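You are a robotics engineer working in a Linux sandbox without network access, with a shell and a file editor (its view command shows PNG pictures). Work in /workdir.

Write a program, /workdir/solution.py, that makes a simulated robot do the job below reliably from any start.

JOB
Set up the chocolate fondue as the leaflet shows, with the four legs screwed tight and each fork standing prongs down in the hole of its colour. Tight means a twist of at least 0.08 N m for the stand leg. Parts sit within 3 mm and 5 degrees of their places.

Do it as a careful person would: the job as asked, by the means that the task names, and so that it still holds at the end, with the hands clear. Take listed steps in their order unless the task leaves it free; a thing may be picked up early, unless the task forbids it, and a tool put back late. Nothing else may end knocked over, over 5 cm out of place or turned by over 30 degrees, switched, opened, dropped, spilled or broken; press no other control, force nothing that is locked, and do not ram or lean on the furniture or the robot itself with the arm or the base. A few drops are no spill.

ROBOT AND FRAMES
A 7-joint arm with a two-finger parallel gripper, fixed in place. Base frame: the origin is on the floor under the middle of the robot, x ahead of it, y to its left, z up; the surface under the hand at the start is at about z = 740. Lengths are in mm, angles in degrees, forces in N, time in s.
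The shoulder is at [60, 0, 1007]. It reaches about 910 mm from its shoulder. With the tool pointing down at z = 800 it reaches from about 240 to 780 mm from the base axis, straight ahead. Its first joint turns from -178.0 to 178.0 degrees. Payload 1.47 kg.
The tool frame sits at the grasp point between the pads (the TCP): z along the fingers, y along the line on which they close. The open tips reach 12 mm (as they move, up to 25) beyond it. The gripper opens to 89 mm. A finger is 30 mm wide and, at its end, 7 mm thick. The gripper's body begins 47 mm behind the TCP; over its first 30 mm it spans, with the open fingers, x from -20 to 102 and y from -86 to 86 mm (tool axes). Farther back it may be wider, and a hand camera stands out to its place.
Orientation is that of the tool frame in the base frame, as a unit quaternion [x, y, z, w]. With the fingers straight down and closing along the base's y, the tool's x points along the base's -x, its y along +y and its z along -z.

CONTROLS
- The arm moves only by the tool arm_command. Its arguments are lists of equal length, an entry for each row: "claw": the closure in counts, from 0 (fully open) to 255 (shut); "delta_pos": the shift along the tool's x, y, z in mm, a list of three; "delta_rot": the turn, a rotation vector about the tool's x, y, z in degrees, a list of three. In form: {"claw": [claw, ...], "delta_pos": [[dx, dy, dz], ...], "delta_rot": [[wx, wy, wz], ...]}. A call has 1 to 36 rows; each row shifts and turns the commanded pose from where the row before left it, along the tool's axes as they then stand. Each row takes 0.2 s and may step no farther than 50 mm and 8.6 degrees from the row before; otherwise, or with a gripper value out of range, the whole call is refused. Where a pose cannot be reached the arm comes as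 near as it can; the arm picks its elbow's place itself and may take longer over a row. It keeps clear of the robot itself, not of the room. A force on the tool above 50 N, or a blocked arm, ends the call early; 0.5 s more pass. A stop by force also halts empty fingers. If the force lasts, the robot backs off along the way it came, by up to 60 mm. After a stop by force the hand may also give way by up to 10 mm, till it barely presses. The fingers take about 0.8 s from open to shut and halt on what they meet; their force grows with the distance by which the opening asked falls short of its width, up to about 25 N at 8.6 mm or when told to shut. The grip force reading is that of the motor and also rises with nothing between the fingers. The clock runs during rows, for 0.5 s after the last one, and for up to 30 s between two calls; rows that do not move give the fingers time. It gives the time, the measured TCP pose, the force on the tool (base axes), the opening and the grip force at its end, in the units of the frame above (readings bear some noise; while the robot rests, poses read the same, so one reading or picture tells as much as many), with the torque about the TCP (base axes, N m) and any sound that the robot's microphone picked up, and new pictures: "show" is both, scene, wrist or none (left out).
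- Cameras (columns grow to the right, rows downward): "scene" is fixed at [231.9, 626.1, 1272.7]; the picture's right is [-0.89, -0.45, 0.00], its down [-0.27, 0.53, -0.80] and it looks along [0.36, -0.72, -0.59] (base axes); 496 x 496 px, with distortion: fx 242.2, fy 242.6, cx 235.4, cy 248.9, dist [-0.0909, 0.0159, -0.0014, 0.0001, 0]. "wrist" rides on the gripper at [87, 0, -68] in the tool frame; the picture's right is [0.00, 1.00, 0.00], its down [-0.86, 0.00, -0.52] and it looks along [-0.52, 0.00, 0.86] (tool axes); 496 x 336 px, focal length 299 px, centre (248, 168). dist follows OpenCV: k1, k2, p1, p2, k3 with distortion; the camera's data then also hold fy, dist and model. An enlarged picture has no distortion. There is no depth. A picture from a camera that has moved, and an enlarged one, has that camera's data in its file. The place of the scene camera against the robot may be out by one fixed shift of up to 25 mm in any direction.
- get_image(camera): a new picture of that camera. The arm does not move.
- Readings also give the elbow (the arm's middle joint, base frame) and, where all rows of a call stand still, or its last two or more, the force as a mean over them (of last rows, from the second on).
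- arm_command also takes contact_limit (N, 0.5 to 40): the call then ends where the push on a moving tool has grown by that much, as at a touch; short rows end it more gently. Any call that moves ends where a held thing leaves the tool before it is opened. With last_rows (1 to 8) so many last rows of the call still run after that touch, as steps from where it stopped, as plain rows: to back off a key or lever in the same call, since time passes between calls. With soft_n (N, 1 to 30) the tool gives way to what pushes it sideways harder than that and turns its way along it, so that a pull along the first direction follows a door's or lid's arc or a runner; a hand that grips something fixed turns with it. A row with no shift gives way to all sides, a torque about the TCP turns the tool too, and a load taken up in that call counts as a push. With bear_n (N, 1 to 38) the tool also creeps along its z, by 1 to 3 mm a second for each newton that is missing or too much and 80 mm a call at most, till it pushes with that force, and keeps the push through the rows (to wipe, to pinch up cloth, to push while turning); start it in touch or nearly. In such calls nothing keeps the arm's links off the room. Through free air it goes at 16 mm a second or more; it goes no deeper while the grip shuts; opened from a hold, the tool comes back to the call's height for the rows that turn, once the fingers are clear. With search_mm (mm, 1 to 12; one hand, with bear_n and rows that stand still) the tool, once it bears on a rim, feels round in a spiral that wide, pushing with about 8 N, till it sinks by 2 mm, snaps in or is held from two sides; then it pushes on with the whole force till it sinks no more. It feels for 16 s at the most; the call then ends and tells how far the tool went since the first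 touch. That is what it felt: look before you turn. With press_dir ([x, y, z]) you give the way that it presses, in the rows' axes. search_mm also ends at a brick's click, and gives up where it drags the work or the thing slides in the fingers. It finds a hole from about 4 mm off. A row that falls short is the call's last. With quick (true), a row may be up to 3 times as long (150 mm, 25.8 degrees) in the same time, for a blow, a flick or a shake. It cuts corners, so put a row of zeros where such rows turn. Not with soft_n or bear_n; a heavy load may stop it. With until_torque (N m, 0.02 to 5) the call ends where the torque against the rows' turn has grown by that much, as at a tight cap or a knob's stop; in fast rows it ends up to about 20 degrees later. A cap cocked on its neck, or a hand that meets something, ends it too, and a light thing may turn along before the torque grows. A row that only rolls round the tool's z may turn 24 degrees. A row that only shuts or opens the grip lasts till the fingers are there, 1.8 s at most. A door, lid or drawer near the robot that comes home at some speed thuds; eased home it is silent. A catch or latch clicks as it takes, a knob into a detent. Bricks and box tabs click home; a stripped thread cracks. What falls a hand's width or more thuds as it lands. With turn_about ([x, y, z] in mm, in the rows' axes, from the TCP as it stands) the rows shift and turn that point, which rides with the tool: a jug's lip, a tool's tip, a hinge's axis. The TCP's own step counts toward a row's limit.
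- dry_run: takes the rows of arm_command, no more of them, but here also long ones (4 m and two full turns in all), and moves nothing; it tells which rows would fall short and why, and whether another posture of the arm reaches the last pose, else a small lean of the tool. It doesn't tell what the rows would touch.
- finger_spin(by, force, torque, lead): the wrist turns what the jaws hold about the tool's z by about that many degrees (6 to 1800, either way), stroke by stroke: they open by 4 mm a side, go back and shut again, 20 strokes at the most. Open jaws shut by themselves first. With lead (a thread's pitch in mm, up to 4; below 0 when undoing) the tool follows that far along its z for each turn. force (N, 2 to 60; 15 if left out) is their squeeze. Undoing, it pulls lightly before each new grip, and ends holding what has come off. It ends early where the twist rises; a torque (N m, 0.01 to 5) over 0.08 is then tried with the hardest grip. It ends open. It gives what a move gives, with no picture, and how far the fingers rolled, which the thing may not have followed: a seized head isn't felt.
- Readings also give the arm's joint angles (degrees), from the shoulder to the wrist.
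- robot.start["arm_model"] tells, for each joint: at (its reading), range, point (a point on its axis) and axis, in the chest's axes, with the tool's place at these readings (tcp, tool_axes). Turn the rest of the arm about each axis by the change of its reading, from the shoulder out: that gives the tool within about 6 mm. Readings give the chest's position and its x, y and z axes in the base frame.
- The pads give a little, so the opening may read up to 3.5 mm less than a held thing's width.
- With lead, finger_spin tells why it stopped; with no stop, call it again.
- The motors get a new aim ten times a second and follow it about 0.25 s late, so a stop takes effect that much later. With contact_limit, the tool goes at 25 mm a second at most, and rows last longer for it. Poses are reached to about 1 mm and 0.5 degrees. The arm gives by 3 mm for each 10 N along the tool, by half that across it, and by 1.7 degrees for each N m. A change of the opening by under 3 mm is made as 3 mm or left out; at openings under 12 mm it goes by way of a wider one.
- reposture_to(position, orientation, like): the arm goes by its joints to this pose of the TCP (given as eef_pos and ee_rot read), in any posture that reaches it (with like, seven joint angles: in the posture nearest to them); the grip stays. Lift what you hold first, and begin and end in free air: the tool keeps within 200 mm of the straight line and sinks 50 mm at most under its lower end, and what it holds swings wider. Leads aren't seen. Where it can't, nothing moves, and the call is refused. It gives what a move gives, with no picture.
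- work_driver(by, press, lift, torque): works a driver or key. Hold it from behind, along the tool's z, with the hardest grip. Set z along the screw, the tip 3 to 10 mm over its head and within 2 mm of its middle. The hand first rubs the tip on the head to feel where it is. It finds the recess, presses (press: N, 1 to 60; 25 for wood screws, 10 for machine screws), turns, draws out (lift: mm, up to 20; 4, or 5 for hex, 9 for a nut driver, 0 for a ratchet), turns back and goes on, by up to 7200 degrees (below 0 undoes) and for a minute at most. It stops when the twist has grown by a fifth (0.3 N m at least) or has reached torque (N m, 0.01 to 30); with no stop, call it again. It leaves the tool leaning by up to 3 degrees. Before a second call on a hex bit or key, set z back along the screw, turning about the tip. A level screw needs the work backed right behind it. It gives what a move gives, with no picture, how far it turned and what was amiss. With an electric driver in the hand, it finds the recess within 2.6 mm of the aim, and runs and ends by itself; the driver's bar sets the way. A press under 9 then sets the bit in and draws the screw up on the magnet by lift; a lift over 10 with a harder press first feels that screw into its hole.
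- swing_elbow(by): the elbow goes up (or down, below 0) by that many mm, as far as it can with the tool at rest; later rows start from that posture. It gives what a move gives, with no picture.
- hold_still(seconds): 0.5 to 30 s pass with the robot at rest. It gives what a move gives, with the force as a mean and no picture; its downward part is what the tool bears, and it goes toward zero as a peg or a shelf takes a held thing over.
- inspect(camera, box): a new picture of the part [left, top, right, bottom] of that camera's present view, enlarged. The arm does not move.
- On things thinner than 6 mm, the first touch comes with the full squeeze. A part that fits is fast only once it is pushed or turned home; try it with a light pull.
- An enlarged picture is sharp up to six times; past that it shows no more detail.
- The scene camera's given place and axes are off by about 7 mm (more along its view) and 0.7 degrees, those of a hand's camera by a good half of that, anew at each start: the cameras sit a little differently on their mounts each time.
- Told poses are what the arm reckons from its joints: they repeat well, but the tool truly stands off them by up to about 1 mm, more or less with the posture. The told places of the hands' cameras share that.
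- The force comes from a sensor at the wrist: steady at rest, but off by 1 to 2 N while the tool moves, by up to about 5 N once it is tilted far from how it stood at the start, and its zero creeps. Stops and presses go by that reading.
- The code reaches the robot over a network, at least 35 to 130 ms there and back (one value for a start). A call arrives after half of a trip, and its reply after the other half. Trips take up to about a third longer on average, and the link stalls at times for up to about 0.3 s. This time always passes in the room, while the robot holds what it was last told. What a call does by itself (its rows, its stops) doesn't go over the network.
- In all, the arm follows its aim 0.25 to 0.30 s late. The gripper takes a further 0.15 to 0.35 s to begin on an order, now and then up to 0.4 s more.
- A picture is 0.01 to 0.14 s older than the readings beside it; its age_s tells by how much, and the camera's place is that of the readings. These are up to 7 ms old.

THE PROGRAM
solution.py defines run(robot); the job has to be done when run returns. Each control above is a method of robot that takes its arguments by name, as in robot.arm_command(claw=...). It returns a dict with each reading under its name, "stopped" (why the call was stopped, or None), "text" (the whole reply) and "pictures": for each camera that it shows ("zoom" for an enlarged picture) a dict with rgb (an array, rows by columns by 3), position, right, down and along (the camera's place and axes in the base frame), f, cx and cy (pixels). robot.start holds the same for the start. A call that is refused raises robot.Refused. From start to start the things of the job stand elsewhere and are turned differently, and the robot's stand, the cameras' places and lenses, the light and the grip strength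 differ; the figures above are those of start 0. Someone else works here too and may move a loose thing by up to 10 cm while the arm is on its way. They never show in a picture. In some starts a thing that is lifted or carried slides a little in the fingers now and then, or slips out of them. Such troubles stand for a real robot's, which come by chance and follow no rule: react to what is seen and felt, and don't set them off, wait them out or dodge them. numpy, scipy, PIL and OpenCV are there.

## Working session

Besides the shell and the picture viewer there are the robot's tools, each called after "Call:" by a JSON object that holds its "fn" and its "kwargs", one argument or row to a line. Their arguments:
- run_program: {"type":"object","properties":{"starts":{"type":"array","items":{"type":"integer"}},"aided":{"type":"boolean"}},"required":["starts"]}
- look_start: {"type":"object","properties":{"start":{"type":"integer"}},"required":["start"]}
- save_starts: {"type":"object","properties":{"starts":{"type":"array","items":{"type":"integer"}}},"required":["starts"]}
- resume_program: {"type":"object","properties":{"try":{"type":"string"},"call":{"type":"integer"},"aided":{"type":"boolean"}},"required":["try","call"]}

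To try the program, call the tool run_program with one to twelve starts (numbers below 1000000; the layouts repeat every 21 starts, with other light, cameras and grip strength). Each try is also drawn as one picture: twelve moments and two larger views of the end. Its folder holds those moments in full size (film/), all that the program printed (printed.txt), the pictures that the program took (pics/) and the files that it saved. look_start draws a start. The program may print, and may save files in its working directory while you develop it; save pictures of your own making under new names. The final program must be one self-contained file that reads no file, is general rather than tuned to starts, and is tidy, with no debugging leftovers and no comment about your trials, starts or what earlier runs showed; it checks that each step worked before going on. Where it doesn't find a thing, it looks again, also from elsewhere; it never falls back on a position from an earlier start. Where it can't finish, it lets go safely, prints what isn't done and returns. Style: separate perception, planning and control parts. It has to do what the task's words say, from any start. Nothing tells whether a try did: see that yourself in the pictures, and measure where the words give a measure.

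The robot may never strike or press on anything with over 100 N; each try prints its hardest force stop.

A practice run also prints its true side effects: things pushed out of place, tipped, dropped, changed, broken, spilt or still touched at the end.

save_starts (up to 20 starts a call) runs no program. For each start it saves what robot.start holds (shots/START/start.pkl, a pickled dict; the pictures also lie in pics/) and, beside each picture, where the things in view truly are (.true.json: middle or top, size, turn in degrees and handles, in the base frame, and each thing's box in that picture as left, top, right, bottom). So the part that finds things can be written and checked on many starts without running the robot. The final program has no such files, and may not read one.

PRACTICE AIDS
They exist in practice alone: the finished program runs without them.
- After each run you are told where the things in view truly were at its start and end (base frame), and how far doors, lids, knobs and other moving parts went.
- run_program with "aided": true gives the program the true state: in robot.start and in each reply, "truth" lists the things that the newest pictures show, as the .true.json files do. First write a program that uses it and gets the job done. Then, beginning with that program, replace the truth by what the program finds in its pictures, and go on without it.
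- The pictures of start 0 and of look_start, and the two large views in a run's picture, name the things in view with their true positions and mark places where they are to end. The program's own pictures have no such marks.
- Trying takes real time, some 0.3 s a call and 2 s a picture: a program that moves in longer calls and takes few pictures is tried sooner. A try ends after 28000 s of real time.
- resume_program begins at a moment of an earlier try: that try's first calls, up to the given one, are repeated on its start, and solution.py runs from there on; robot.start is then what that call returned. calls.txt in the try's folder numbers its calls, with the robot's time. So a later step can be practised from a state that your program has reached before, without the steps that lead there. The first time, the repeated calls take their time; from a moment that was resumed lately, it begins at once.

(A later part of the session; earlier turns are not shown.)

```bash
cd /workdir && cat src/45_eyes.py && cat dev.py
```

```text
# ======================================================================================
# Control: looking
# ======================================================================================


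class Eyes:
    """Points the hand camera at things, and keeps the scene up to date with what it sees."""

    HIGH = 400.0        # the range of views from which the hand clears everything on the table

    def __init__(self, robot, arm, pilot):
        self.robot, self.arm, self.pilot = robot, arm, pilot
        self.mount, self.scene = None, None
        self.lens = self.take(robot.start["pictures"]["wrist"])

    def take(self, picture):
        return View(picture, self.mount, self.arm.tool, self.arm.opening)

    def view(self):
        self.arm.rest()
        return self.take(self.robot.get_image(camera="wrist")["pictures"]["wrist"])

    def zoom(self, points, margin=12.0):
        """An enlarged view of these points and this many mm round them."""
        self.arm.rest()
        points = apply(self.lens.tool @ inverse(self.arm.tool), points)
        size, uv = np.array(self.lens.rgb.shape[1::-1]), self.lens.project(points)
        margin = margin * self.lens.f / max(np.median(self.lens.depth(points)), 50)
        low, high = np.clip([uv.min(0) - margin, uv.max(0) + margin], 0, size)
        half = size / 2 * max(((high - low) / size).max(), 1 / 6)
        centre = np.clip((low + high) / 2, half, size - half)
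        box = np.r_[centre - half, centre + half].round().astype(int).tolist()
        return self.take(self.robot.inspect(camera="wrist", box=box)["pictures"]["zoom"])

    def obstacles(self):
        return self.scene.obstacles() if self.scene else np.zeros((0, 3))

    def go(self, tool):
        self.pilot.go(tool, self.obstacles())

    def go_above(self, point, range_, yaw=None, least_slant=0):
        self.go(overhead(point, range_, self.obstacles(), yaw, least_slant))
        self.arm.grip(FULL_OPENING)

    def view_from_above(self, point, yaw=None):
        self.go_above(point, self.HIGH, yaw)
        return self.view()

    def seek_board(self):
        for radius, bearing in itertools.product((570, 430), (0, 30, -30, 60, -60, 90, -90)):
            board = find_board(self.view_from_above(radius * direction(bearing) + [SHOULDER[0], 0, TABLE]))
            if board is not None:
                return board
        raise Trouble("the board was not found")

    def sweep(self, board, shift_by=(0, 0)):
        """Views that cover the table round the board."""
        spots = [(40, y) for y in (-370, -125, 125, 370)] + [(-190, y) for y in (370, 125, -125, -370)]
        return [self.view_from_above(apply(board, [x + shift_by[0], y + shift_by[1], 0])) for x, y in spots]

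    def start(self):
        """Finds the board, calibrates the camera on it and surveys the table."""
        board, wide, enlarged = self.seek_board(), [], []
        for yaw in (0, 80, -80):
            wide.append(self.view_from_above(board[:3, 3], heading(board[:3, 0]) + yaw))
            for holes in (HOLES[:3], HOLES[3:]) if yaw else ():
                enlarged.append(self.zoom(apply(board, np.c_[holes, [BLOCK_TOP] * 3]), 22))
        views = self.sweep(board)
        self.mount, board = calibrate(wide + views[1:3], BOARD_OUTLINE, np.eye(4), board, 12)
        for view in views + [self.lens]:
            view.mount(self.mount)
        self.scene = scene = Scene(board)
        for fixture in FIXTURES:
            scene.add_boxes(find_fixture(views, fixture, board), fixture.boxes)
        for yaw in (90, 0, -90):
            self.go(board @ shift(z=160) @ turn(Z, yaw) @ DOWN)
            enlarged.append(self.zoom(apply(board, np.c_[STUDS, [STUD_TOP] * 4]), 10))
        for _ in range(3):
            self.mount, scene.board = calibrate(wide + views + enlarged, BOARD_SIGNS, self.mount, scene.board, 6)
            for view in wide + views + enlarged + [self.lens]:
                view.mount(self.mount)
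            if score(wide, BOARD_SIGNS, scene.board) > 0.48:
                break
        scene.hole_colours = hole_colours(enlarged[:4], scene.board)
        self.take_stock(views)

    def take_stock(self, views):
        """Adds the parts that these views show resting on the table, and that are not known yet."""
        scene = self.scene
        for kind in KINDS:
            for view, part in itertools.product(views, scene.parts):
                view.cover(part.points)
            for sureness, part in find_parts(views, kind, scene)[:kind.count + 4]:
                if (scene.lacks(kind) and scene.has_room_for(part)
                        and (sureness > kind.sure or self.confirm(part, 0.2) and scene.has_room_for(part))):
                    scene.add(part)

    def close_up(self, kind, at, margin):
        return self.zoom(apply(at, kind.surface[::9]), margin)

    def held(self, kind, at):
        """The pose of a part that was gripped at this one."""
        view = self.close_up(kind, at, 18)
        if kind is not FORK:
            return in_hand(view, kind, at)
        rough = fork_in_hand([view], at)
        return fork_in_hand([self.zoom(apply(rough, np.outer(ends, Z)), 7) for ends in ((152, 170), (92, 108))], at)

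    def measure(self, part, limit, least=-1.0):
        """The pose of a part that rests within limit of where it is thought to be.

        None if its outline is not there, or if it has less than this likeness.
        """
        kind = part.kind
        view = self.close_up(kind, part.at, limit + (8 if upright(part.at) else 16))
        for other in self.scene.parts:
            if other is not part and kind.is_rod and not upright(part.at):
                view.cover(other.points)
        at, match = measured(view, kind, part.at, limit)
        return at if match > 0.3 and likeness([view], kind, at) > least else None

    def locate(self, part, limit, least=-1.0):
        """Corrects the part's pose by what is seen from here; False if it is not there."""
        at = self.measure(part, limit, least)
        if at is not None:
            part.at = at
        return at is not None

    def confirm(self, part, least=-1.0):
        """Whether a closer look shows the part; its pose is corrected by it."""
        self.go_above(part.middle, self.HIGH - 40, least_slant=16 * (part.kind is LEG and upright(part.at)))
        return self.locate(part, 6, least)

    def review(self, part):
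        """Makes sure that the loose parts between this one and the board are still where they were."""
        scene = self.scene
        view = self.view_from_above(0.8 * part.middle + 0.2 * scene.board[:3, 3])
        doubtful = [other for other in scene.parts if not other.placed and showing([view], other.kind.outline, other.at, 0.9)
                    and likeness([view], other.kind, settle([view], other.kind, other.at, 3)) < other.kind.sure
                    and self.measure(other, 5) is None]
        gone = [other for other in doubtful if not self.confirm(other)]
        for other in gone:
            scene.parts.remove(other)
        for other in gone:
            self.search(other.kind, other.middle, other.colour)
        if part in gone:
            raise Trouble(f"the {part.kind.name} was moved")

    def from_all_round(self, point, range_, take):
        """The views that `take` gives from different sides of a point."""
        views = []
        for tool in all_round(point, range_, self.obstacles()):
            with suppress(Trouble):
                self.go(tool)
                self.arm.grip(FULL_OPENING)
                views.append(take())
        if not views:
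            raise Trouble("a view is out of reach")
        return views

    def without_known(self, views, kind):
        """The views, with the known parts of this kind left out; forks are told apart by their colours."""
        for view, part in itertools.product(views, self.scene.parts):
            if part.kind is kind and kind is not FORK:
                view.cover(part.points)
        return views

    def examine(self, kind, at):
        """The likeness of a part that may lie near this pose in any way, and that part."""
        try:
            views = self.from_all_round(apply(at, kind.middle), self.HIGH - 30, lambda: self.close_up(kind, at, 18))
        except Trouble:
            return 0.0, None
        return identified(self.without_known(views, kind), kind, at, self.scene)

    def search(self, kind, near=None, colour=None):
        """Looks for a part that is not accounted for, round this point and then all over the table; whether it was found."""
        scene, tried = self.scene, []
        colour = colour if kind is FORK else None
        for offset in [None] * (near is not None) + [(0, 0), (100, 70), (-50, -70)]:
            aim, finds = None if offset else np.r_[near[:2], TABLE + 30], []
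            views = self.sweep(scene.board, offset) if offset else self.from_all_round(aim, self.HIGH, self.view)
            for at in leads(self.without_known(views, kind), kind, scene, colour, aim):
                if not any(lie_alike(kind, at, other) for other in tried):
                    tried.append(at)
                    finds.append(self.examine(kind, at))
                    if finds[-1][0] > 0.5 or len(finds) == 4:
                        break
            for sureness, part in surest(finds):
                if sureness > 0.3 and (colour is None or has_tint(colour)(part.colour)):
                    scene.parts.append(part)
                    return True
        return False

    def find_sockets(self, ring):
        """Looks under the ring's rim to see how it is turned."""
        matches, lead = [], 0
        for tool in low_views(self.scene, ring):
            if len(matches) < 2 or lead < 0.6:
                with suppress(Trouble):
                    self.go(tool)
                    matches.append(socket_matches(self.close_up(RING, ring.at, 6), ring.at))
                    angle, lead = best_turn(sum(matches))
        if lead < 0.2:
            raise Trouble("the ring's sockets don't show")
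        ring.at, ring.keyed = ring.at @ turn(Z, angle), True

    def follow_board(self, held=None):
        """Corrects the board's pose by a view from here, and the pot's if the lid is held; False if it is not there."""
        scene, view = self.scene, self.view()
        placed = [part for part in scene.parts if part.placed]
        for part in placed + [held] * bool(held):
            view.hide(part.points[::3])
        board = track_board(view, scene.board)
        if board is None:
            return False
        scene.move_board(board)
        for pot in (part for part in placed if part.kind is POT and held and held.kind is LID):
            view.mount(self.mount)
            view.hide(held.points[::3])
            pot.at = under_lid(view, pot.at)
        return True

    def check_board(self):
        """Looks at the board from above, and finds it anew if it was moved."""
        self.go_above(self.scene.board[:3, 3], self.HIGH - 30)
        if not self.follow_board():
            board = self.seek_board()
            self.scene.move_board(fit([self.view()], BOARD_OUTLINE, board, [3, 3, 0, 0, 0, 1], reaches=(4, 3, 2)))
            self.go_above(self.scene.board[:3, 3], self.HIGH - 30)
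            self.follow_board()

    def check_seat(self, part, place):
        """Whether a part that was just let go sits at this place on the board, seen from here and from above."""
        scene, kind = self.scene, part.kind
        local = inverse(scene.board) @ place
        views = [self.close_up(kind, place, 15)]
        self.check_board()
        place = scene.board @ local
        views.append(self.close_up(kind, place, 15))
        at, sureness = on_seat(views, kind, place)
        if sureness < 0.25:
            raise Missing(part)
        part.at = at
        return sits(kind, at, place)
import pickle, time, os, traceback
np.set_printoptions(precision=1, suppress=True, linewidth=200)
LOG = open('log.txt', 'a')
class Spy:
    def __init__(s, robot):
        s.r = robot; s.start = robot.start; s.Refused = robot.Refused; s.n = 0; s.last = robot.start; s.truth = {}
    def __getattr__(s, name):
        def call(**k):
            s.n += 1
            try: rep = getattr(s.r, name)(**k)
            except s.Refused as e:
                log('REFUSED', name, str(e)[:200]); raise
            if 'eef_pos' in rep: s.last = rep
            if 'truth' in rep: s.truth = rep['truth']
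            st = rep.get('stopped')
            if name not in ('arm_command', 'get_image', 'inspect', 'hold_still', 'reposture_to') or (st and 'by as much' not in st) or 'bear_n' in k or 'sound' in rep['text']:
                log('   >', name, {a: b for a, b in k.items() if a not in ('claw', 'delta_pos', 'delta_rot', 'press_dir', 'like', 'orientation', 'position')}, '|', brief(rep))
            return rep
        return call
def brief(rep):
    skip = ('wrist_force', 'joints allow', 'clock', 'eef_pos', 'ee_rot', 'joint angles', 'elbow', 'chest', 'grasp_force')
    return ' ; '.join(l for l in rep['text'].split('\n') if l and not l.startswith(skip))[:520]
SPY = None
def log(*a):
    print('%4d %6.1f' % (SPY.n + BASE[0], SPY.last['clock']), *a, file=LOG, flush=True)
def six(t): return np.r_[t[:3, 3], rotation_vector(t)]
NV = [0]
def keep(view, tag, items=()):
    NV[0] += 1; f = 'v%03d_%s' % (NV[0], tag); st = dict(view.__dict__); st['fields'] = {}
    st['rgb'] = view.rgb.astype(np.uint8); del st['tone']; st['clear'] = view.clear > .5
    pickle.dump(dict(view=st, items=[(n, t) for n, t in items], truth=SPY.truth), open(f + '.pkl', 'wb'))
    return f[:4]
LASTV = [None]
def true_near(p, r=25):
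    c = [t for t in SPY.truth if np.linalg.norm(np.array(t['centre'][:2]) - p[:2]) < r and 'board' not in t['name']] if SPY.truth else []
    return ' '.join('T[%s %s y%s t%s]' % (t['name'][-6:], np.array(t['centre']) - p, t.get('yaw'), t.get('tilt')) for t in c)
KN = {k.name: k for k in KINDS}
BASE = [0]
def save_state(job, name):
    eyes = job.eyes; arm = eyes.arm; arm.rows([arm.tool], show='wrist'); S = eyes.scene
    pickle.dump(dict(mount=eyes.mount, claw=arm.claw, left=job.left, scene={**S.__dict__, 'parts': [{**p.__dict__, 'kind': p.kind.name} for p in S.parts]}), open('s%d.state' % (SPY.n + BASE[0]), 'wb'))
    log('STATE', name)
def load_state(job, run, call):
    eyes = job.eyes; d = pickle.load(open('/workdir/runs/%s/s%d.state' % (run, call), 'rb')); S = Scene.__new__(Scene); S.__dict__.update(d['scene']); parts = []
    for q in S.parts:
        p = Part.__new__(Part); p.__dict__.update(q); p.kind = KN[q['kind']]; parts.append(p)
    S.parts = parts; S.failed_grasps = []; eyes.scene = S; eyes.mount = d['mount']; eyes.lens.mount(d['mount']); eyes.arm.claw = d['claw']; BASE[0] = call; job.left = d['left']
def desc(pl):
    if pl is None: return 'NONE'
    g = pl.grasp; z = g.hold[:3, 2]; t = pl.target @ g.hold
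    return 'c%d w%d h%d ln%d sk%d cam%+d tilt%d' % (pl.cost, g.width, apply(g.hold, 25 * Z)[2], round(-np.degrees(np.arcsin(np.clip(z[2], -1, 1)))), rotation_vector(g.skew)[0], np.sign(g.hold[2, 0]), angle_between(t[:3, 2], -Z))
def safely(f, *a, **k):
    try: f(*a, **k)
    except Exception: log('HOOKBUG', traceback.format_exc()[-200:].replace('\n', ' '))
def hook(cls, name, after=None, before=None):
    f = getattr(cls, name) if cls else globals()[name]
    def g(*a, **k):
        if before: safely(before, *a, **k)
        r = f(*a, **k)
        if after: safely(after, r, *a, **k)
        return r
    if cls: setattr(cls, name, g)
    else: globals()[name] = g
def yawd(a, b): i = 2 - 2 * upright(b); return wrap(heading(a[:3, i]) - heading(b[:3, i]))
hook(Eyes, 'take', lambda r, s, p: LASTV.__setitem__(0, r))
def _m(r, s, part, limit, least=-1):
    at = part.at if r is None else r; v = LASTV[0]
    log('measure', part.kind.name, 'NO' if r is None else 'ok', '%.2f L%.2f' % (score([v], part.kind.outline_at(at), at, .6), likeness([v], part.kind, at)), 'B' * int(part.floor > TABLE), apply(at, part.kind.middle), 'moved', (at - part.at)[:3, 3], '%.1f' % yawd(at, part.at), keep(v, 'loc', [(part.kind.name, at)]))
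hook(Eyes, 'measure', _m)
hook(Eyes, 'view_from_above', lambda r, s, *a: log('above', r.eye, keep(r, 'above', [(p.kind.name, p.at) for p in s.scene.parts])) if s.scene else None)
hook(Eyes, 'start', lambda r, s: log('board', six(s.scene.board), 'mount', six(s.mount), [(k.name, s.scene.lacks(k)) for k in KINDS if s.scene.lacks(k)]))
def _pd(p): return '%s tilt%d %s%s' % (p.middle, angle_between(p.at[:3, 2], Z), 'A' * int(p.askew), 'B' * int(p.floor > TABLE))
hook(Eyes, 'search', lambda r, s, kind, near=None, colour=None: log('SEARCHED', kind.name, near, _pd(s.scene.parts[-1]) if r else 'NOTHING', 'cpu %d' % time.process_time()))
hook(None, 'identified', lambda r, vs, k, at, sc: log('examined', k.name, '%.2f' % r[0], _pd(r[1]), [keep(v, 'exam', [(k.name, r[1].at)]) for v in vs], true_near(r[1].middle, 40)))
hook(Eyes, 'without_known', lambda r, s, vs, k: log('searchviews', [keep(v, 'wide', []) for v in vs]) if len(vs) <= 4 and vs[0].f < 310 else None)
hook(Arm, 'feel', lambda r, s, goal, pace, force: log('met', (s.tool - goal)[:3, 3], s.force) if r and force == 5 else None)
hook(Planner, 'carry_low', lambda r, *a: None if r else log('NO LOW ROUTE'))
hook(Arm, 'reposture', lambda r, s, t, like: log('reposture', r, t[:3, 3], (s.joints - like).round()))
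hook(None, 'plan_move', lambda r, sc, part, seat: log('plan', part.kind.name, desc(r[0]), 'END' if r[1] else 'table', r[0] and r[0].posture.round(), 'cpu %d' % time.process_time()))
def _rel(v, a, b): return '%s %s' % (v.tool[:3, :3].T @ (apply(a, apply(inverse(b) @ v.tool, 15 * Z)) - apply(v.tool, 15 * Z)), v.tool[:3, :3].T @ rotation_vector(a @ inverse(b)))
hook(None, 'as_gripped', lambda r, v, k, at: log('gripped w%.1f' % v.opening, _rel(v, r, at), '%.2f' % score([v], k.outline_at(r), r, .8, least=.3), keep(v, 'grip', [(k.name, r)])))
hook(None, 'in_hand', lambda r, v, k, at: log('in_hand w%.1f' % v.opening, _rel(v, r, at), '%.2f %.2f' % (score([v], k.outline_at(r), at, .8, least=.3), score([v], k.outline_at(r), r, .8, least=.3)), keep(v, 'held', [(k.name, at), (k.name, r)]), true_near(apply(r, k.middle))))
hook(None, 'track_board', lambda r, v, b: log('track', 'LOST' if r is None else '%s %.2f s%.2f n%d' % ((r - b)[:2, 3], yawd(r, b), score([v], BOARD_SIGNS, r, 1.0, least=0), BOARD_SIGNS.in_picture(r, v)[3].sum()), keep(v, 'board', [('board', b if r is None else r)])))
hook(None, 'socket_matches', lambda r, v, at: log('ring_turn %.1f %.2f' % (wrap(heading(at[:3, 0]) + best_turn(r)[0], 90), best_turn(r)[1]), keep(v, 'ring', [('ring', at)]), true_near(at[:3, 3])))
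hook(None, 'on_seat', lambda r, vs, k, at: len(vs) == 2 and log('on_seat', k.name, (r[0] - at)[:3, 3], rotation_vector(r[0] @ inverse(at)), '%.2f' % r[1], [keep(v, 'seat', [(k.name, r[0])]) for v in vs], true_near(apply(at, k.middle), 8)))
hook(None, 'under_lid', lambda r, v, at: log('under_lid', (r - at)[:2, 3], '%.2f' % score([v], POT_MOUTH, r, .8, least=.1), POT_MOUTH.in_picture(r, v)[3].sum()))
hook(Hands, 'lower', lambda r, s, *a: log('lowered %.1f' % r, 'touch' if s.arm.stopped else 'FREE', s.arm.joints.round()))
_z = [0]
def _b(s, *a): _z[0] = s.tool
hook(Arm, 'settle_in', lambda r, s, *a: log('settled', (s.tool - _z[0])[:3, 3]), _b)
hook(Arm, 'spin', lambda r, s, *a: log('spun', (s.tool - _z[0])[:3, 3], s.joints.round()), _b)
def _tr(job, t):
    log('TROUBLE', t, '|', [f.name for f in traceback.extract_tb(t.__traceback__) if f.name != 'g'], job.arm.tool[:3, 3], 'w%.1f' % job.arm.opening)
    if not isinstance(t, Missing): keep(job.eyes.view(), 'trouble', [(p.kind.name, p.at) for p in job.scene.parts]); SPY.get_image(camera='scene')
hook(Job, 'recover', before=_tr)
hook(Job, 'fill', before=lambda j, seat: save_state(j, '==== ' + seat.name))
def setup(robot):
    global SPY
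    SPY = Spy(robot); return Job(SPY)
def number(): return int(os.getcwd().split('start')[-1].split('_')[0])
def guarded(job, f):
    try: f()
    except Exception: log('CRASH', traceback.format_exc()[-900:])
    log('END', {k: v for k, v in job.left.items() if v != 'not begun'}, len(job.left), 'cpu %d' % time.process_time())
hook(None, 'fork_in_hand', lambda r, vs, at: log('fork_in_hand', _rel(vs[0], r, at), '%.2f' % score(vs, HELD_HANDLE, r, .3, least=.3), [keep(v, 'hfork', [('fork', at), ('fork', r)]) for v in vs], true_near(apply(r, FORK.middle))))
_feel = Arm.feel
def feel(s, goal, pace, force):
    r = _feel(s, goal, pace, force)
    if any(f.name == 'stick_in' for f in traceback.extract_stack()): log('tap', r, '%.1f' % (s.tool - goal)[2, 3], s.force)
    return r
Arm.feel = feel
_rest = Arm.rest
def rest(s):
    _rest(s)
    if any(f.name == 'centre_in_hole' for f in traceback.extract_stack()): WIG.append('%.1f:%.1f' % ((s.tool - WIG[0][0])[:3, 3] @ WIG[0][1], (WIG[0][2] - s.force) @ WIG[0][1]))
Arm.rest = rest; WIG = []
hook(Hands, 'centre_in_hole', lambda r, *a: log('wiggle', r, *WIG[1:]), lambda s, way, idle: WIG.__setitem__(slice(None), [(s.arm.tool, way, idle)]))
```

```bash
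cd /workdir && cat src/50_hands.py src/60_job.py src/40_arm.py
```

```text
# ======================================================================================
# Control: taking parts and putting them down
# ======================================================================================


class Hands:
    """Takes a part, carries it and puts it down."""

    TOUCH = 4.0         # the force, in N, that counts as a touch
    TIGHT = 0.16        # the twist, in N m, to which a leg is screwed
    LEAST_TURN = 900.0  # a leg that gets tight before it has turned so far is not on its thread

    def __init__(self, arm, pilot, eyes):
        self.arm, self.pilot, self.eyes = arm, pilot, eyes
        self.part, self.grasp, self.origin = None, None, None

    @property
    def scene(self):
        return self.eyes.scene

    @property
    def held_at(self):
        return self.arm.tool @ inverse(self.grasp.hold)

    def note_hold(self, at):
        self.part.at, self.grasp = at, replace(self.grasp, hold=inverse(at) @ self.arm.tool)

    def approach(self, part, plan):
        """Goes to where the plan's grasp begins and measures the part; whether the plan still fits."""
        planned, tool = part.at, plan.grasp.entry(part.at)
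        self.scene.failed_grasps.append(tool)
        self.arm.grip(plan.grasp.opening)
        self.pilot.go(backed(tool, APPROACH), self.scene.obstacles(), plan.posture)
        self.scene.failed_grasps.pop()
        if not self.eyes.locate(part, 6):
            raise Missing(part)
        return np.linalg.norm(apply(part.at, part.kind.box) - apply(planned, part.kind.box), axis=1).max() < 5

    def take(self, part, grasp):
        """Closes the fingers on a part that has been approached, and measures how they hold it."""
        arm, tool = self.arm, grasp.entry(part.at)
        self.scene.failed_grasps.append(tool)
        arm.align(backed(tool, 40))
        if arm.feel(tool, 3, self.TOUCH + 1):
            if not is_near(arm.tool, tool, 3.5, 2):
                raise Trouble(f"the fingers met something on their way to the {part.kind.name}")
            tool = shift(z=max(arm.tool[2, 3] - tool[2, 3], 0) + 0.8) @ tool
        arm.align(tool)
        arm.grip(0)
        self.part, self.grasp, self.origin = part, grasp, part.at
        view = self.eyes.close_up(part.kind, self.held_at, 12)
        self.check_grip()
        self.scene.failed_grasps.pop()
        gripped = shift(z=part.at[2, 3] - self.held_at[2, 3]) @ self.held_at if grasp.skew[1, 2] else part.at
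        self.note_hold(as_gripped(view, part.kind, gripped))

    def holds(self):
        return self.part is not None and -4.5 < self.arm.opening - self.grasp.width < 3

    def check_grip(self):
        if not self.holds():
            raise Trouble(f"the {self.part.kind.name} is not in the grip")

    def gauge(self):
        """Looks whether the held part has slid in the fingers."""
        self.arm.rest()
        self.check_grip()
        self.note_hold(self.eyes.held(self.part.kind, self.held_at))

    def bring(self, targets, rise, planned=None):
        """Carries the held part to `rise` above the planned target or else the best other, and returns that one."""
        arm, planner = self.arm, Planner(self.scene, self.part)

        def choices():
            if planned is not None:
                yield planned
            options = sorted(planner.placings(self.grasp, arm.tool, targets, rise), key=lambda option: option[0])
            yield from (target for _, target in options[:20])

        for lifted in (False, True):
            if lifted:
                self.pilot.rise(planner.points, load_boxes(self.part.kind, self.grasp.hold))
            for target in choices():
                carried = planner.carry(self.grasp, arm.tool, arm.joints, target, rise)
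                if carried:
                    low = planner.carry_low(self.grasp, arm.tool, arm.joints, target, rise, carried[1] + 20)
                    arm.follow(low or carried[0])
                    self.check_grip()
                    return target
        raise Trouble(f"the {self.part.kind.name} can't be put down as it is held")

    def lower(self, target, free):
        """Lowers the held part, which is free down to this far above the target, till it bears; returns its height."""
        arm, tool = self.arm, target @ self.grasp.hold
        arm.align(shift(z=max(arm.tool[2, 3] - tool[2, 3], free)) @ tool)
        if not arm.feel(shift(z=free) @ tool, 2.0, self.TOUCH):
            arm.align(shift(z=free) @ tool)
            arm.feel(shift(z=-9) @ tool, 1.0 if free < 30 else 2.0, self.TOUCH)
        self.check_grip()
        return self.held_at[2, 3] - target[2, 3]

    def open(self):
        self.arm.grip(self.grasp.width + RELEASE)
        self.part = self.grasp = None

    def let_go(self):
        self.open()
        self.arm.line(backed(self.arm.tool, APPROACH))

    def put_down(self, planned=None):
        """Puts the held part on the table: as planned, or else within easy reach or where it was."""
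        part = self.part
        target = self.bring(easy_places(self.scene, part) + [self.origin], TABLE_RISE, planned)
        self.gauge()
        self.lower(target, 5)
        if distance(target, self.origin) < 1 and angle_between(target[:3, 2], self.origin[:3, 2]) < 1:
            part.at = self.origin
        else:
            part.at, part.floor, part.askew = at_rest(part.kind, self.held_at), TABLE, False
        self.let_go()

    def set_down(self):
        """Lowers the held part straight down till it bears on something."""
        self.arm.feel(shift(z=TABLE - self.arm.tool[2, 3]) @ self.arm.tool, 3, self.TOUCH)

    def insert(self, seat, planned):
        """Lowers the held part into its seat, and returns the pose that it is to have there."""
        target = self.bring(seat.targets(self.scene), seat.rise, planned)
        place = self.stick_in(seat, target) if seat.kind is FORK else self.fit_in(seat, target)
        if place is None:
            raise Trouble(f"the {seat.name} does not go in")
        return place

    def fit_in(self, seat, target):
        scene, arm = self.scene, self.arm
        turned = inverse(seat.place(scene)) @ target
        for yaw in seat.yaws:
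            self.gauge()
            if not self.eyes.follow_board(self.part):
                raise Trouble("the board is not where it was")
            target = seat.place(scene) @ turned
            height = self.lower(target @ turn(Z, yaw), seat.rise - 10)
            if height > seat.play - 0.5:
                arm.settle_in(5, 4)
                self.check_grip()
                height = self.held_at[2, 3] - target[2, 3]
            if -7 < height < seat.play:
                return shift(z=-seat.drop) @ target
            arm.line(shift(z=seat.rise - height) @ arm.tool)
        return None

    def stick_in(self, seat, target):
        """Taps round with the prongs of the held fork, which can't be seen, till they go into the hole."""
        arm = self.arm
        self.gauge()
        measured, idle, free = self.grasp.hold, arm.force, seat.depth + 6
        for swing, aside in FORK_TAPS:
            self.grasp = replace(self.grasp, hold=measured @ shift(y=aside, z=15) @ turn(Y, swing) @ shift(z=-15))
            tool = target @ self.grasp.hold
            arm.align(shift(z=free) @ tool)
            met = arm.feel(shift(z=seat.depth - 15) @ tool, 1, self.TOUCH)
            self.check_grip()
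            if met:
                free = max(self.held_at[2, 3] - target[2, 3] + 4, seat.depth + 2)
                arm.line(shift(z=free) @ tool)
            elif self.centre_in_hole(self.scene.board[:3, :3] @ unit([1, np.sign(seat.at[1, 3]), 0]), idle):
                arm.feel(shift(z=6 - seat.depth) @ arm.tool, 2, self.TOUCH)
                return target
            else:
                break
        self.grasp = replace(self.grasp, hold=measured)
        arm.line(shift(z=target[2, 3] + seat.rise - self.held_at[2, 3]) @ arm.tool)
        return None

    def centre_in_hole(self, way, idle):
        """Feels for a wall on either side of the prongs, and goes between the two; False if one is missing."""
        arm, start, walls = self.arm, self.arm.tool, []
        for sign in (1, -1):
            for length in sign * np.arange(1.5, 8, 1.5):
                arm.align(shift(*length * way) @ start)
                arm.rest()
                if sign * (idle - arm.force) @ way > 1:
                    walls.append(length)
                    break
        arm.align(shift(*np.mean(walls) * way) @ start if len(walls) == 2 else start)
        return len(walls) == 2

    def screw_down(self, place):
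        """Screws the held leg, which stands on its stud, down till it is tight. A leg that binds is taken off again."""
        arm, rolled = self.arm, 0
        for angle in (360, 1800, 1800, 1800):
            arm.align(shift(*(place - arm.tool)[:2, 3]) @ frame(-Z, arm.tool[:3, 0], arm.tool[:3, 3]) if rolled else arm.tool)
            rolled += arm.spin(angle, self.TIGHT)
            if arm.stopped and "nothing" in arm.stopped:
                raise Trouble("the leg left the fingers")
            if arm.stopped and rolled > self.LEAST_TURN:
                return
            if arm.stopped:
                break
        arm.spin(-1800, 2 * self.TIGHT)
        arm.grip(0)
        self.note_hold(shift(*(arm.tool - place)[:2, 3], THREAD_LENGTH) @ place)
        raise Trouble("the leg does not screw down")


# ======================================================================================
# The job
# ======================================================================================


class Job:
    """Fills the seats in the leaflet's order, and recovers from what goes wrong."""

    ATTEMPTS = 8
    NEEDS = {TEA_LIGHT: [HOLDER], RING: [LEG, TEA_LIGHT], POT: [RING], LID: [POT]}

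    def __init__(self, robot):
        self.arm = Arm(robot)
        self.pilot = Pilot(self.arm)
        self.eyes = Eyes(robot, self.arm, self.pilot)
        self.hands = Hands(self.arm, self.pilot, self.eyes)
        self.left = {seat.name: "not begun" for seat in SEATS}

    @property
    def scene(self):
        return self.eyes.scene

    def run(self):
        self.eyes.start()
        for kind, seats in itertools.groupby(SEATS, key=lambda seat: seat.kind):
            needed = [other.name for other in SEATS if other.kind in self.NEEDS.get(kind, [])]
            for seat in 2 * list(seats):
                if seat.name in self.left and not any(name in self.left for name in needed):
                    self.fill(seat)

    def fill(self, seat):
        for _ in range(self.ATTEMPTS):
            try:
                self.install(self.choose(seat), seat)
                del self.left[seat.name]
                return
            except NotFound as trouble:
                self.left[seat.name] = str(trouble)
                return
            except Trouble as trouble:
                self.left[seat.name] = str(trouble)
                self.recover(trouble)

    def choose(self, seat):
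        """The loose part that is to go into this seat."""
        scene = self.scene
        for searched in (False, True):
            if searched:
                self.eyes.search(seat.kind, colour=None if seat.hole is None else scene.hole_colours[seat.hole])
            parts = scene.loose(seat.kind)
            if seat.kind is FORK:
                parts = [fork for fork in [fork_for(seat.hole, parts, scene.hole_colours)] if fork]
            if parts:
                return min(parts, key=lambda part: (part.floor == TABLE and not part.askew, not upright(part.at),
                                                    np.linalg.norm(part.middle - SHOULDER)))
        for pot in scene.loose(POT):
            if seat.kind is LEG and not pot.moves:
                self.put_aside(pot)
                return self.choose(seat)
        raise NotFound(f"no {seat.kind.name} was found")

    def install(self, part, seat):
        """Moves the part, by way of the table if need be, into its seat."""
        self.eyes.review(part)
        if part.kind is FORK and sits(FORK, part.at, seat.place(self.scene)):
            part.placed = True
            return None
        for _ in range(8):
            if part.kind is RING and not (part.keyed or part.askew):
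                self.eyes.find_sockets(part)
            plan, ends = plan_move(self.scene, part, seat)
            if plan is None:
                self.put_aside(nearest_blocker(self.scene, part))
            elif self.hands.approach(part, plan):
                self.hands.take(part, plan.grasp)
                if ends:
                    return self.seat(part, seat, plan.target)
                self.put_down(part, plan.target)
        raise Trouble(f"the {part.kind.name} can't be taken so that it goes in")

    def put_aside(self, part):
        """Moves a part that is in the way of another."""
        plan = part and plan_aside(self.scene, part)
        if not plan:
            raise Trouble("there is no room to take it")
        if self.hands.approach(part, plan):
            self.hands.take(part, plan.grasp)
            self.put_down(part, plan.target)

    def put_down(self, part, target=None):
        self.hands.put_down(target)
        part.moves += part.kind is not LEG or not upright(part.at)
        if not self.eyes.confirm(part):
            raise Missing(part)

    def seat(self, part, seat, target):
        """Puts the held part into its seat, lets go and checks that it sits there."""
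        place = self.hands.insert(seat, target)
        if part.kind is LEG:
            self.hands.screw_down(place)
        part.at, part.placed = place, True
        self.hands.let_go()
        if not self.eyes.check_seat(part, place) and part.kind is not LEG:
            part.placed, part.askew = False, not part.kind.is_rod
            raise Trouble(f"the {seat.name} does not sit right")

    def recover(self, trouble):
        """Frees the hand, makes sure of the board and looks for a part that went missing."""
        hands = self.hands
        lost = trouble.part if isinstance(trouble, Missing) else hands.part
        if hands.holds():
            with suppress(Trouble):
                self.put_down(lost)
                lost = None
        if lost is not None:
            near = apply(hands.held_at, lost.kind.middle) if hands.part else lost.middle
            self.scene.parts.remove(lost)
        with suppress(Trouble):
            self.clear_hand()
            self.eyes.check_board()
        if lost is not None:
            with suppress(Trouble):
                self.eyes.search(lost.kind, near, lost.colour)

    def clear_hand(self):
        """Sets down what is still held, and goes up into free air."""
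        if self.hands.holds():
            self.hands.set_down()
        if self.hands.part:
            self.hands.open()
        self.pilot.rise(self.eyes.obstacles())


def run(robot):
    job = Job(robot)
    try:
        job.run()
    except (Trouble, robot.Refused) as trouble:
        print(f"Gave up: {trouble}")
    with suppress(Trouble, robot.Refused):
        job.clear_hand()
    for name, reason in job.left.items():
        print(f"Not done: the {name} ({reason})")


# ======================================================================================
# Control: the arm and the gripper
# ======================================================================================


def claw_for(opening):
    return int(round(255 * (1 - min(opening / FULL_OPENING, 1))))


class Arm:
    """The robot, moved by poses of its tool."""

    def __init__(self, robot):
        self.robot, self.claw = robot, 0
        self.note(robot.start)

    def note(self, reply):
        self.tool = pose(Rotation.from_quat(reply["ee_rot"]).as_matrix(), reply["eef_pos"])
        self.joints, self.force = np.array(reply["joint angles"]), np.array(reply["wrist_force"])
        self.opening, self.stopped, self.steady = reply["gripper_width"], reply.get("stopped"), False
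        return reply

    def rows(self, poses, **options):
        """Sends the tool through these poses, one to a row; False if it was stopped on the way."""
        for first in range(0, len(poses), 36):
            part = poses[first:first + 36]
            part = steps(self.tool, part[0], 45, 8) + part[1:] if len(part) < 30 else part
            moves = [inverse(a) @ b for a, b in zip([self.tool] + part, part)]
            self.note(self.robot.arm_command(
                claw=[self.claw] * len(part), delta_pos=[m[:3, 3].tolist() for m in moves],
                delta_rot=[rotation_vector(m).tolist() for m in moves], **options))
            if self.stopped:
                return False
        return True

    def follow(self, poses):
        if not self.rows(poses):
            raise Trouble(f"the arm was stopped: {self.stopped}")

    def line(self, goal):
        self.follow(steps(self.tool, goal, 12, 6))

    def align(self, goal):
        """Goes to a pose nearby, and takes out what the arm falls short by."""
        for _ in range(4):
            if is_near(self.tool, goal, 0.45, 0.3):
                return
            self.follow(steps(self.tool, goal, 12, 6) + [goal])
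        if np.linalg.norm(self.tool[:3, 3] - goal[:3, 3]) > 3:
            raise Trouble("the arm does not reach its aim")

    def feel(self, goal, pace, force):
        """Goes toward a pose by `pace` mm a row till it meets this force; whether it did."""
        return not self.rows(steps(self.tool, goal, pace, 2), contact_limit=force)

    def grip(self, opening):
        """Drives the fingers to this opening; 0 grips as hard as they can."""
        if claw_for(opening) != self.claw:
            self.claw = claw_for(opening)
            self.rows([self.tool])

    def rest(self):
        if not self.steady:
            self.note(self.robot.hold_still(seconds=0.5))
            self.steady = True

    def settle_in(self, force, width):
        """Bears straight down with this force, and feels round this far for a way in."""
        self.rows([self.tool] * 3, bear_n=force, search_mm=width, press_dir=(-self.tool[2, :3]).tolist())

    def spin(self, angle, torque):
        """Screws what is between the fingers down or, below 0, up; returns how far they rolled."""
        reply = self.note(self.robot.finger_spin(by=angle, lead=float(np.sign(angle)) * THREAD_PITCH, torque=torque))
        self.claw = claw_for(self.opening)
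        return abs(reply["fingers rolled"])

    def reposture(self, target, like):
        try:
            self.note(self.robot.reposture_to(position=target[:3, 3].tolist(), like=like.tolist(),
                                              orientation=Rotation.from_matrix(target[:3, :3]).as_quat().tolist()))
        except self.robot.Refused:
            return False
        if self.stopped:
            raise Trouble(f"the arm was stopped: {self.stopped}")
        return True


class Pilot:
    """Takes the empty hand from place to place without touching anything."""

    HOME = shift(430, 0, ALOFT) @ DOWN

    def __init__(self, arm):
        self.arm = arm

    def go(self, goal, points, posture=None):
        """Goes to the goal, to end in about this posture or else in an easy one."""
        arm, hand = self.arm, hand_boxes(self.arm.opening)
        wanted = easiest_posture(goal) if posture is None else posture
        if wanted is None:
            raise Trouble("a pose is out of reach")
        route = find_route(arm.tool, arm.joints, goal, points, hand)
        if route is None or (strain(route[1]) > strain(wanted) + 25 if posture is None
                             else np.abs(route[1] - wanted).max() > 20):
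            back = find_escape(goal, wanted, points, hand)
            if back:
                self.rise(points)
                self.take_posture(back[0][-1], back[1])
                route = find_route(arm.tool, arm.joints, goal, points, hand)
                if route is None or np.abs(route[1] - wanted).max() > 20:
                    route = back[0][::-1], wanted
        if route is None or track(arm.joints, route[0]) is None:
            raise Trouble("there is no clear way")
        arm.follow(route[0])

    def rise(self, points, load=NO_LOAD):
        """Goes up into free air."""
        arm = self.arm
        way = find_escape(arm.tool, arm.joints, points, np.concatenate([hand_boxes(arm.opening), load]))
        arm.follow(way[0] if way else steps(arm.tool, shift(z=max(ALOFT - arm.tool[2, 3], 0)) @ arm.tool, 15, 6))

    def take_posture(self, tool, joints):
        """Changes the arm's posture: directly, or else by way of easy poses round the robot."""
        here, there = bearing_of(self.arm.tool[:3, 3]), bearing_of(tool[:3, 3])
        for bearing in (here, (here + there) / 2, there, 0.7 * there, 0.3 * there):
            if self.arm.reposture(tool, joints):
                return
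            home = turn(Z, bearing) @ self.HOME
            self.arm.reposture(home, easiest_posture(home))
        raise Trouble("the arm can't change its posture")
```

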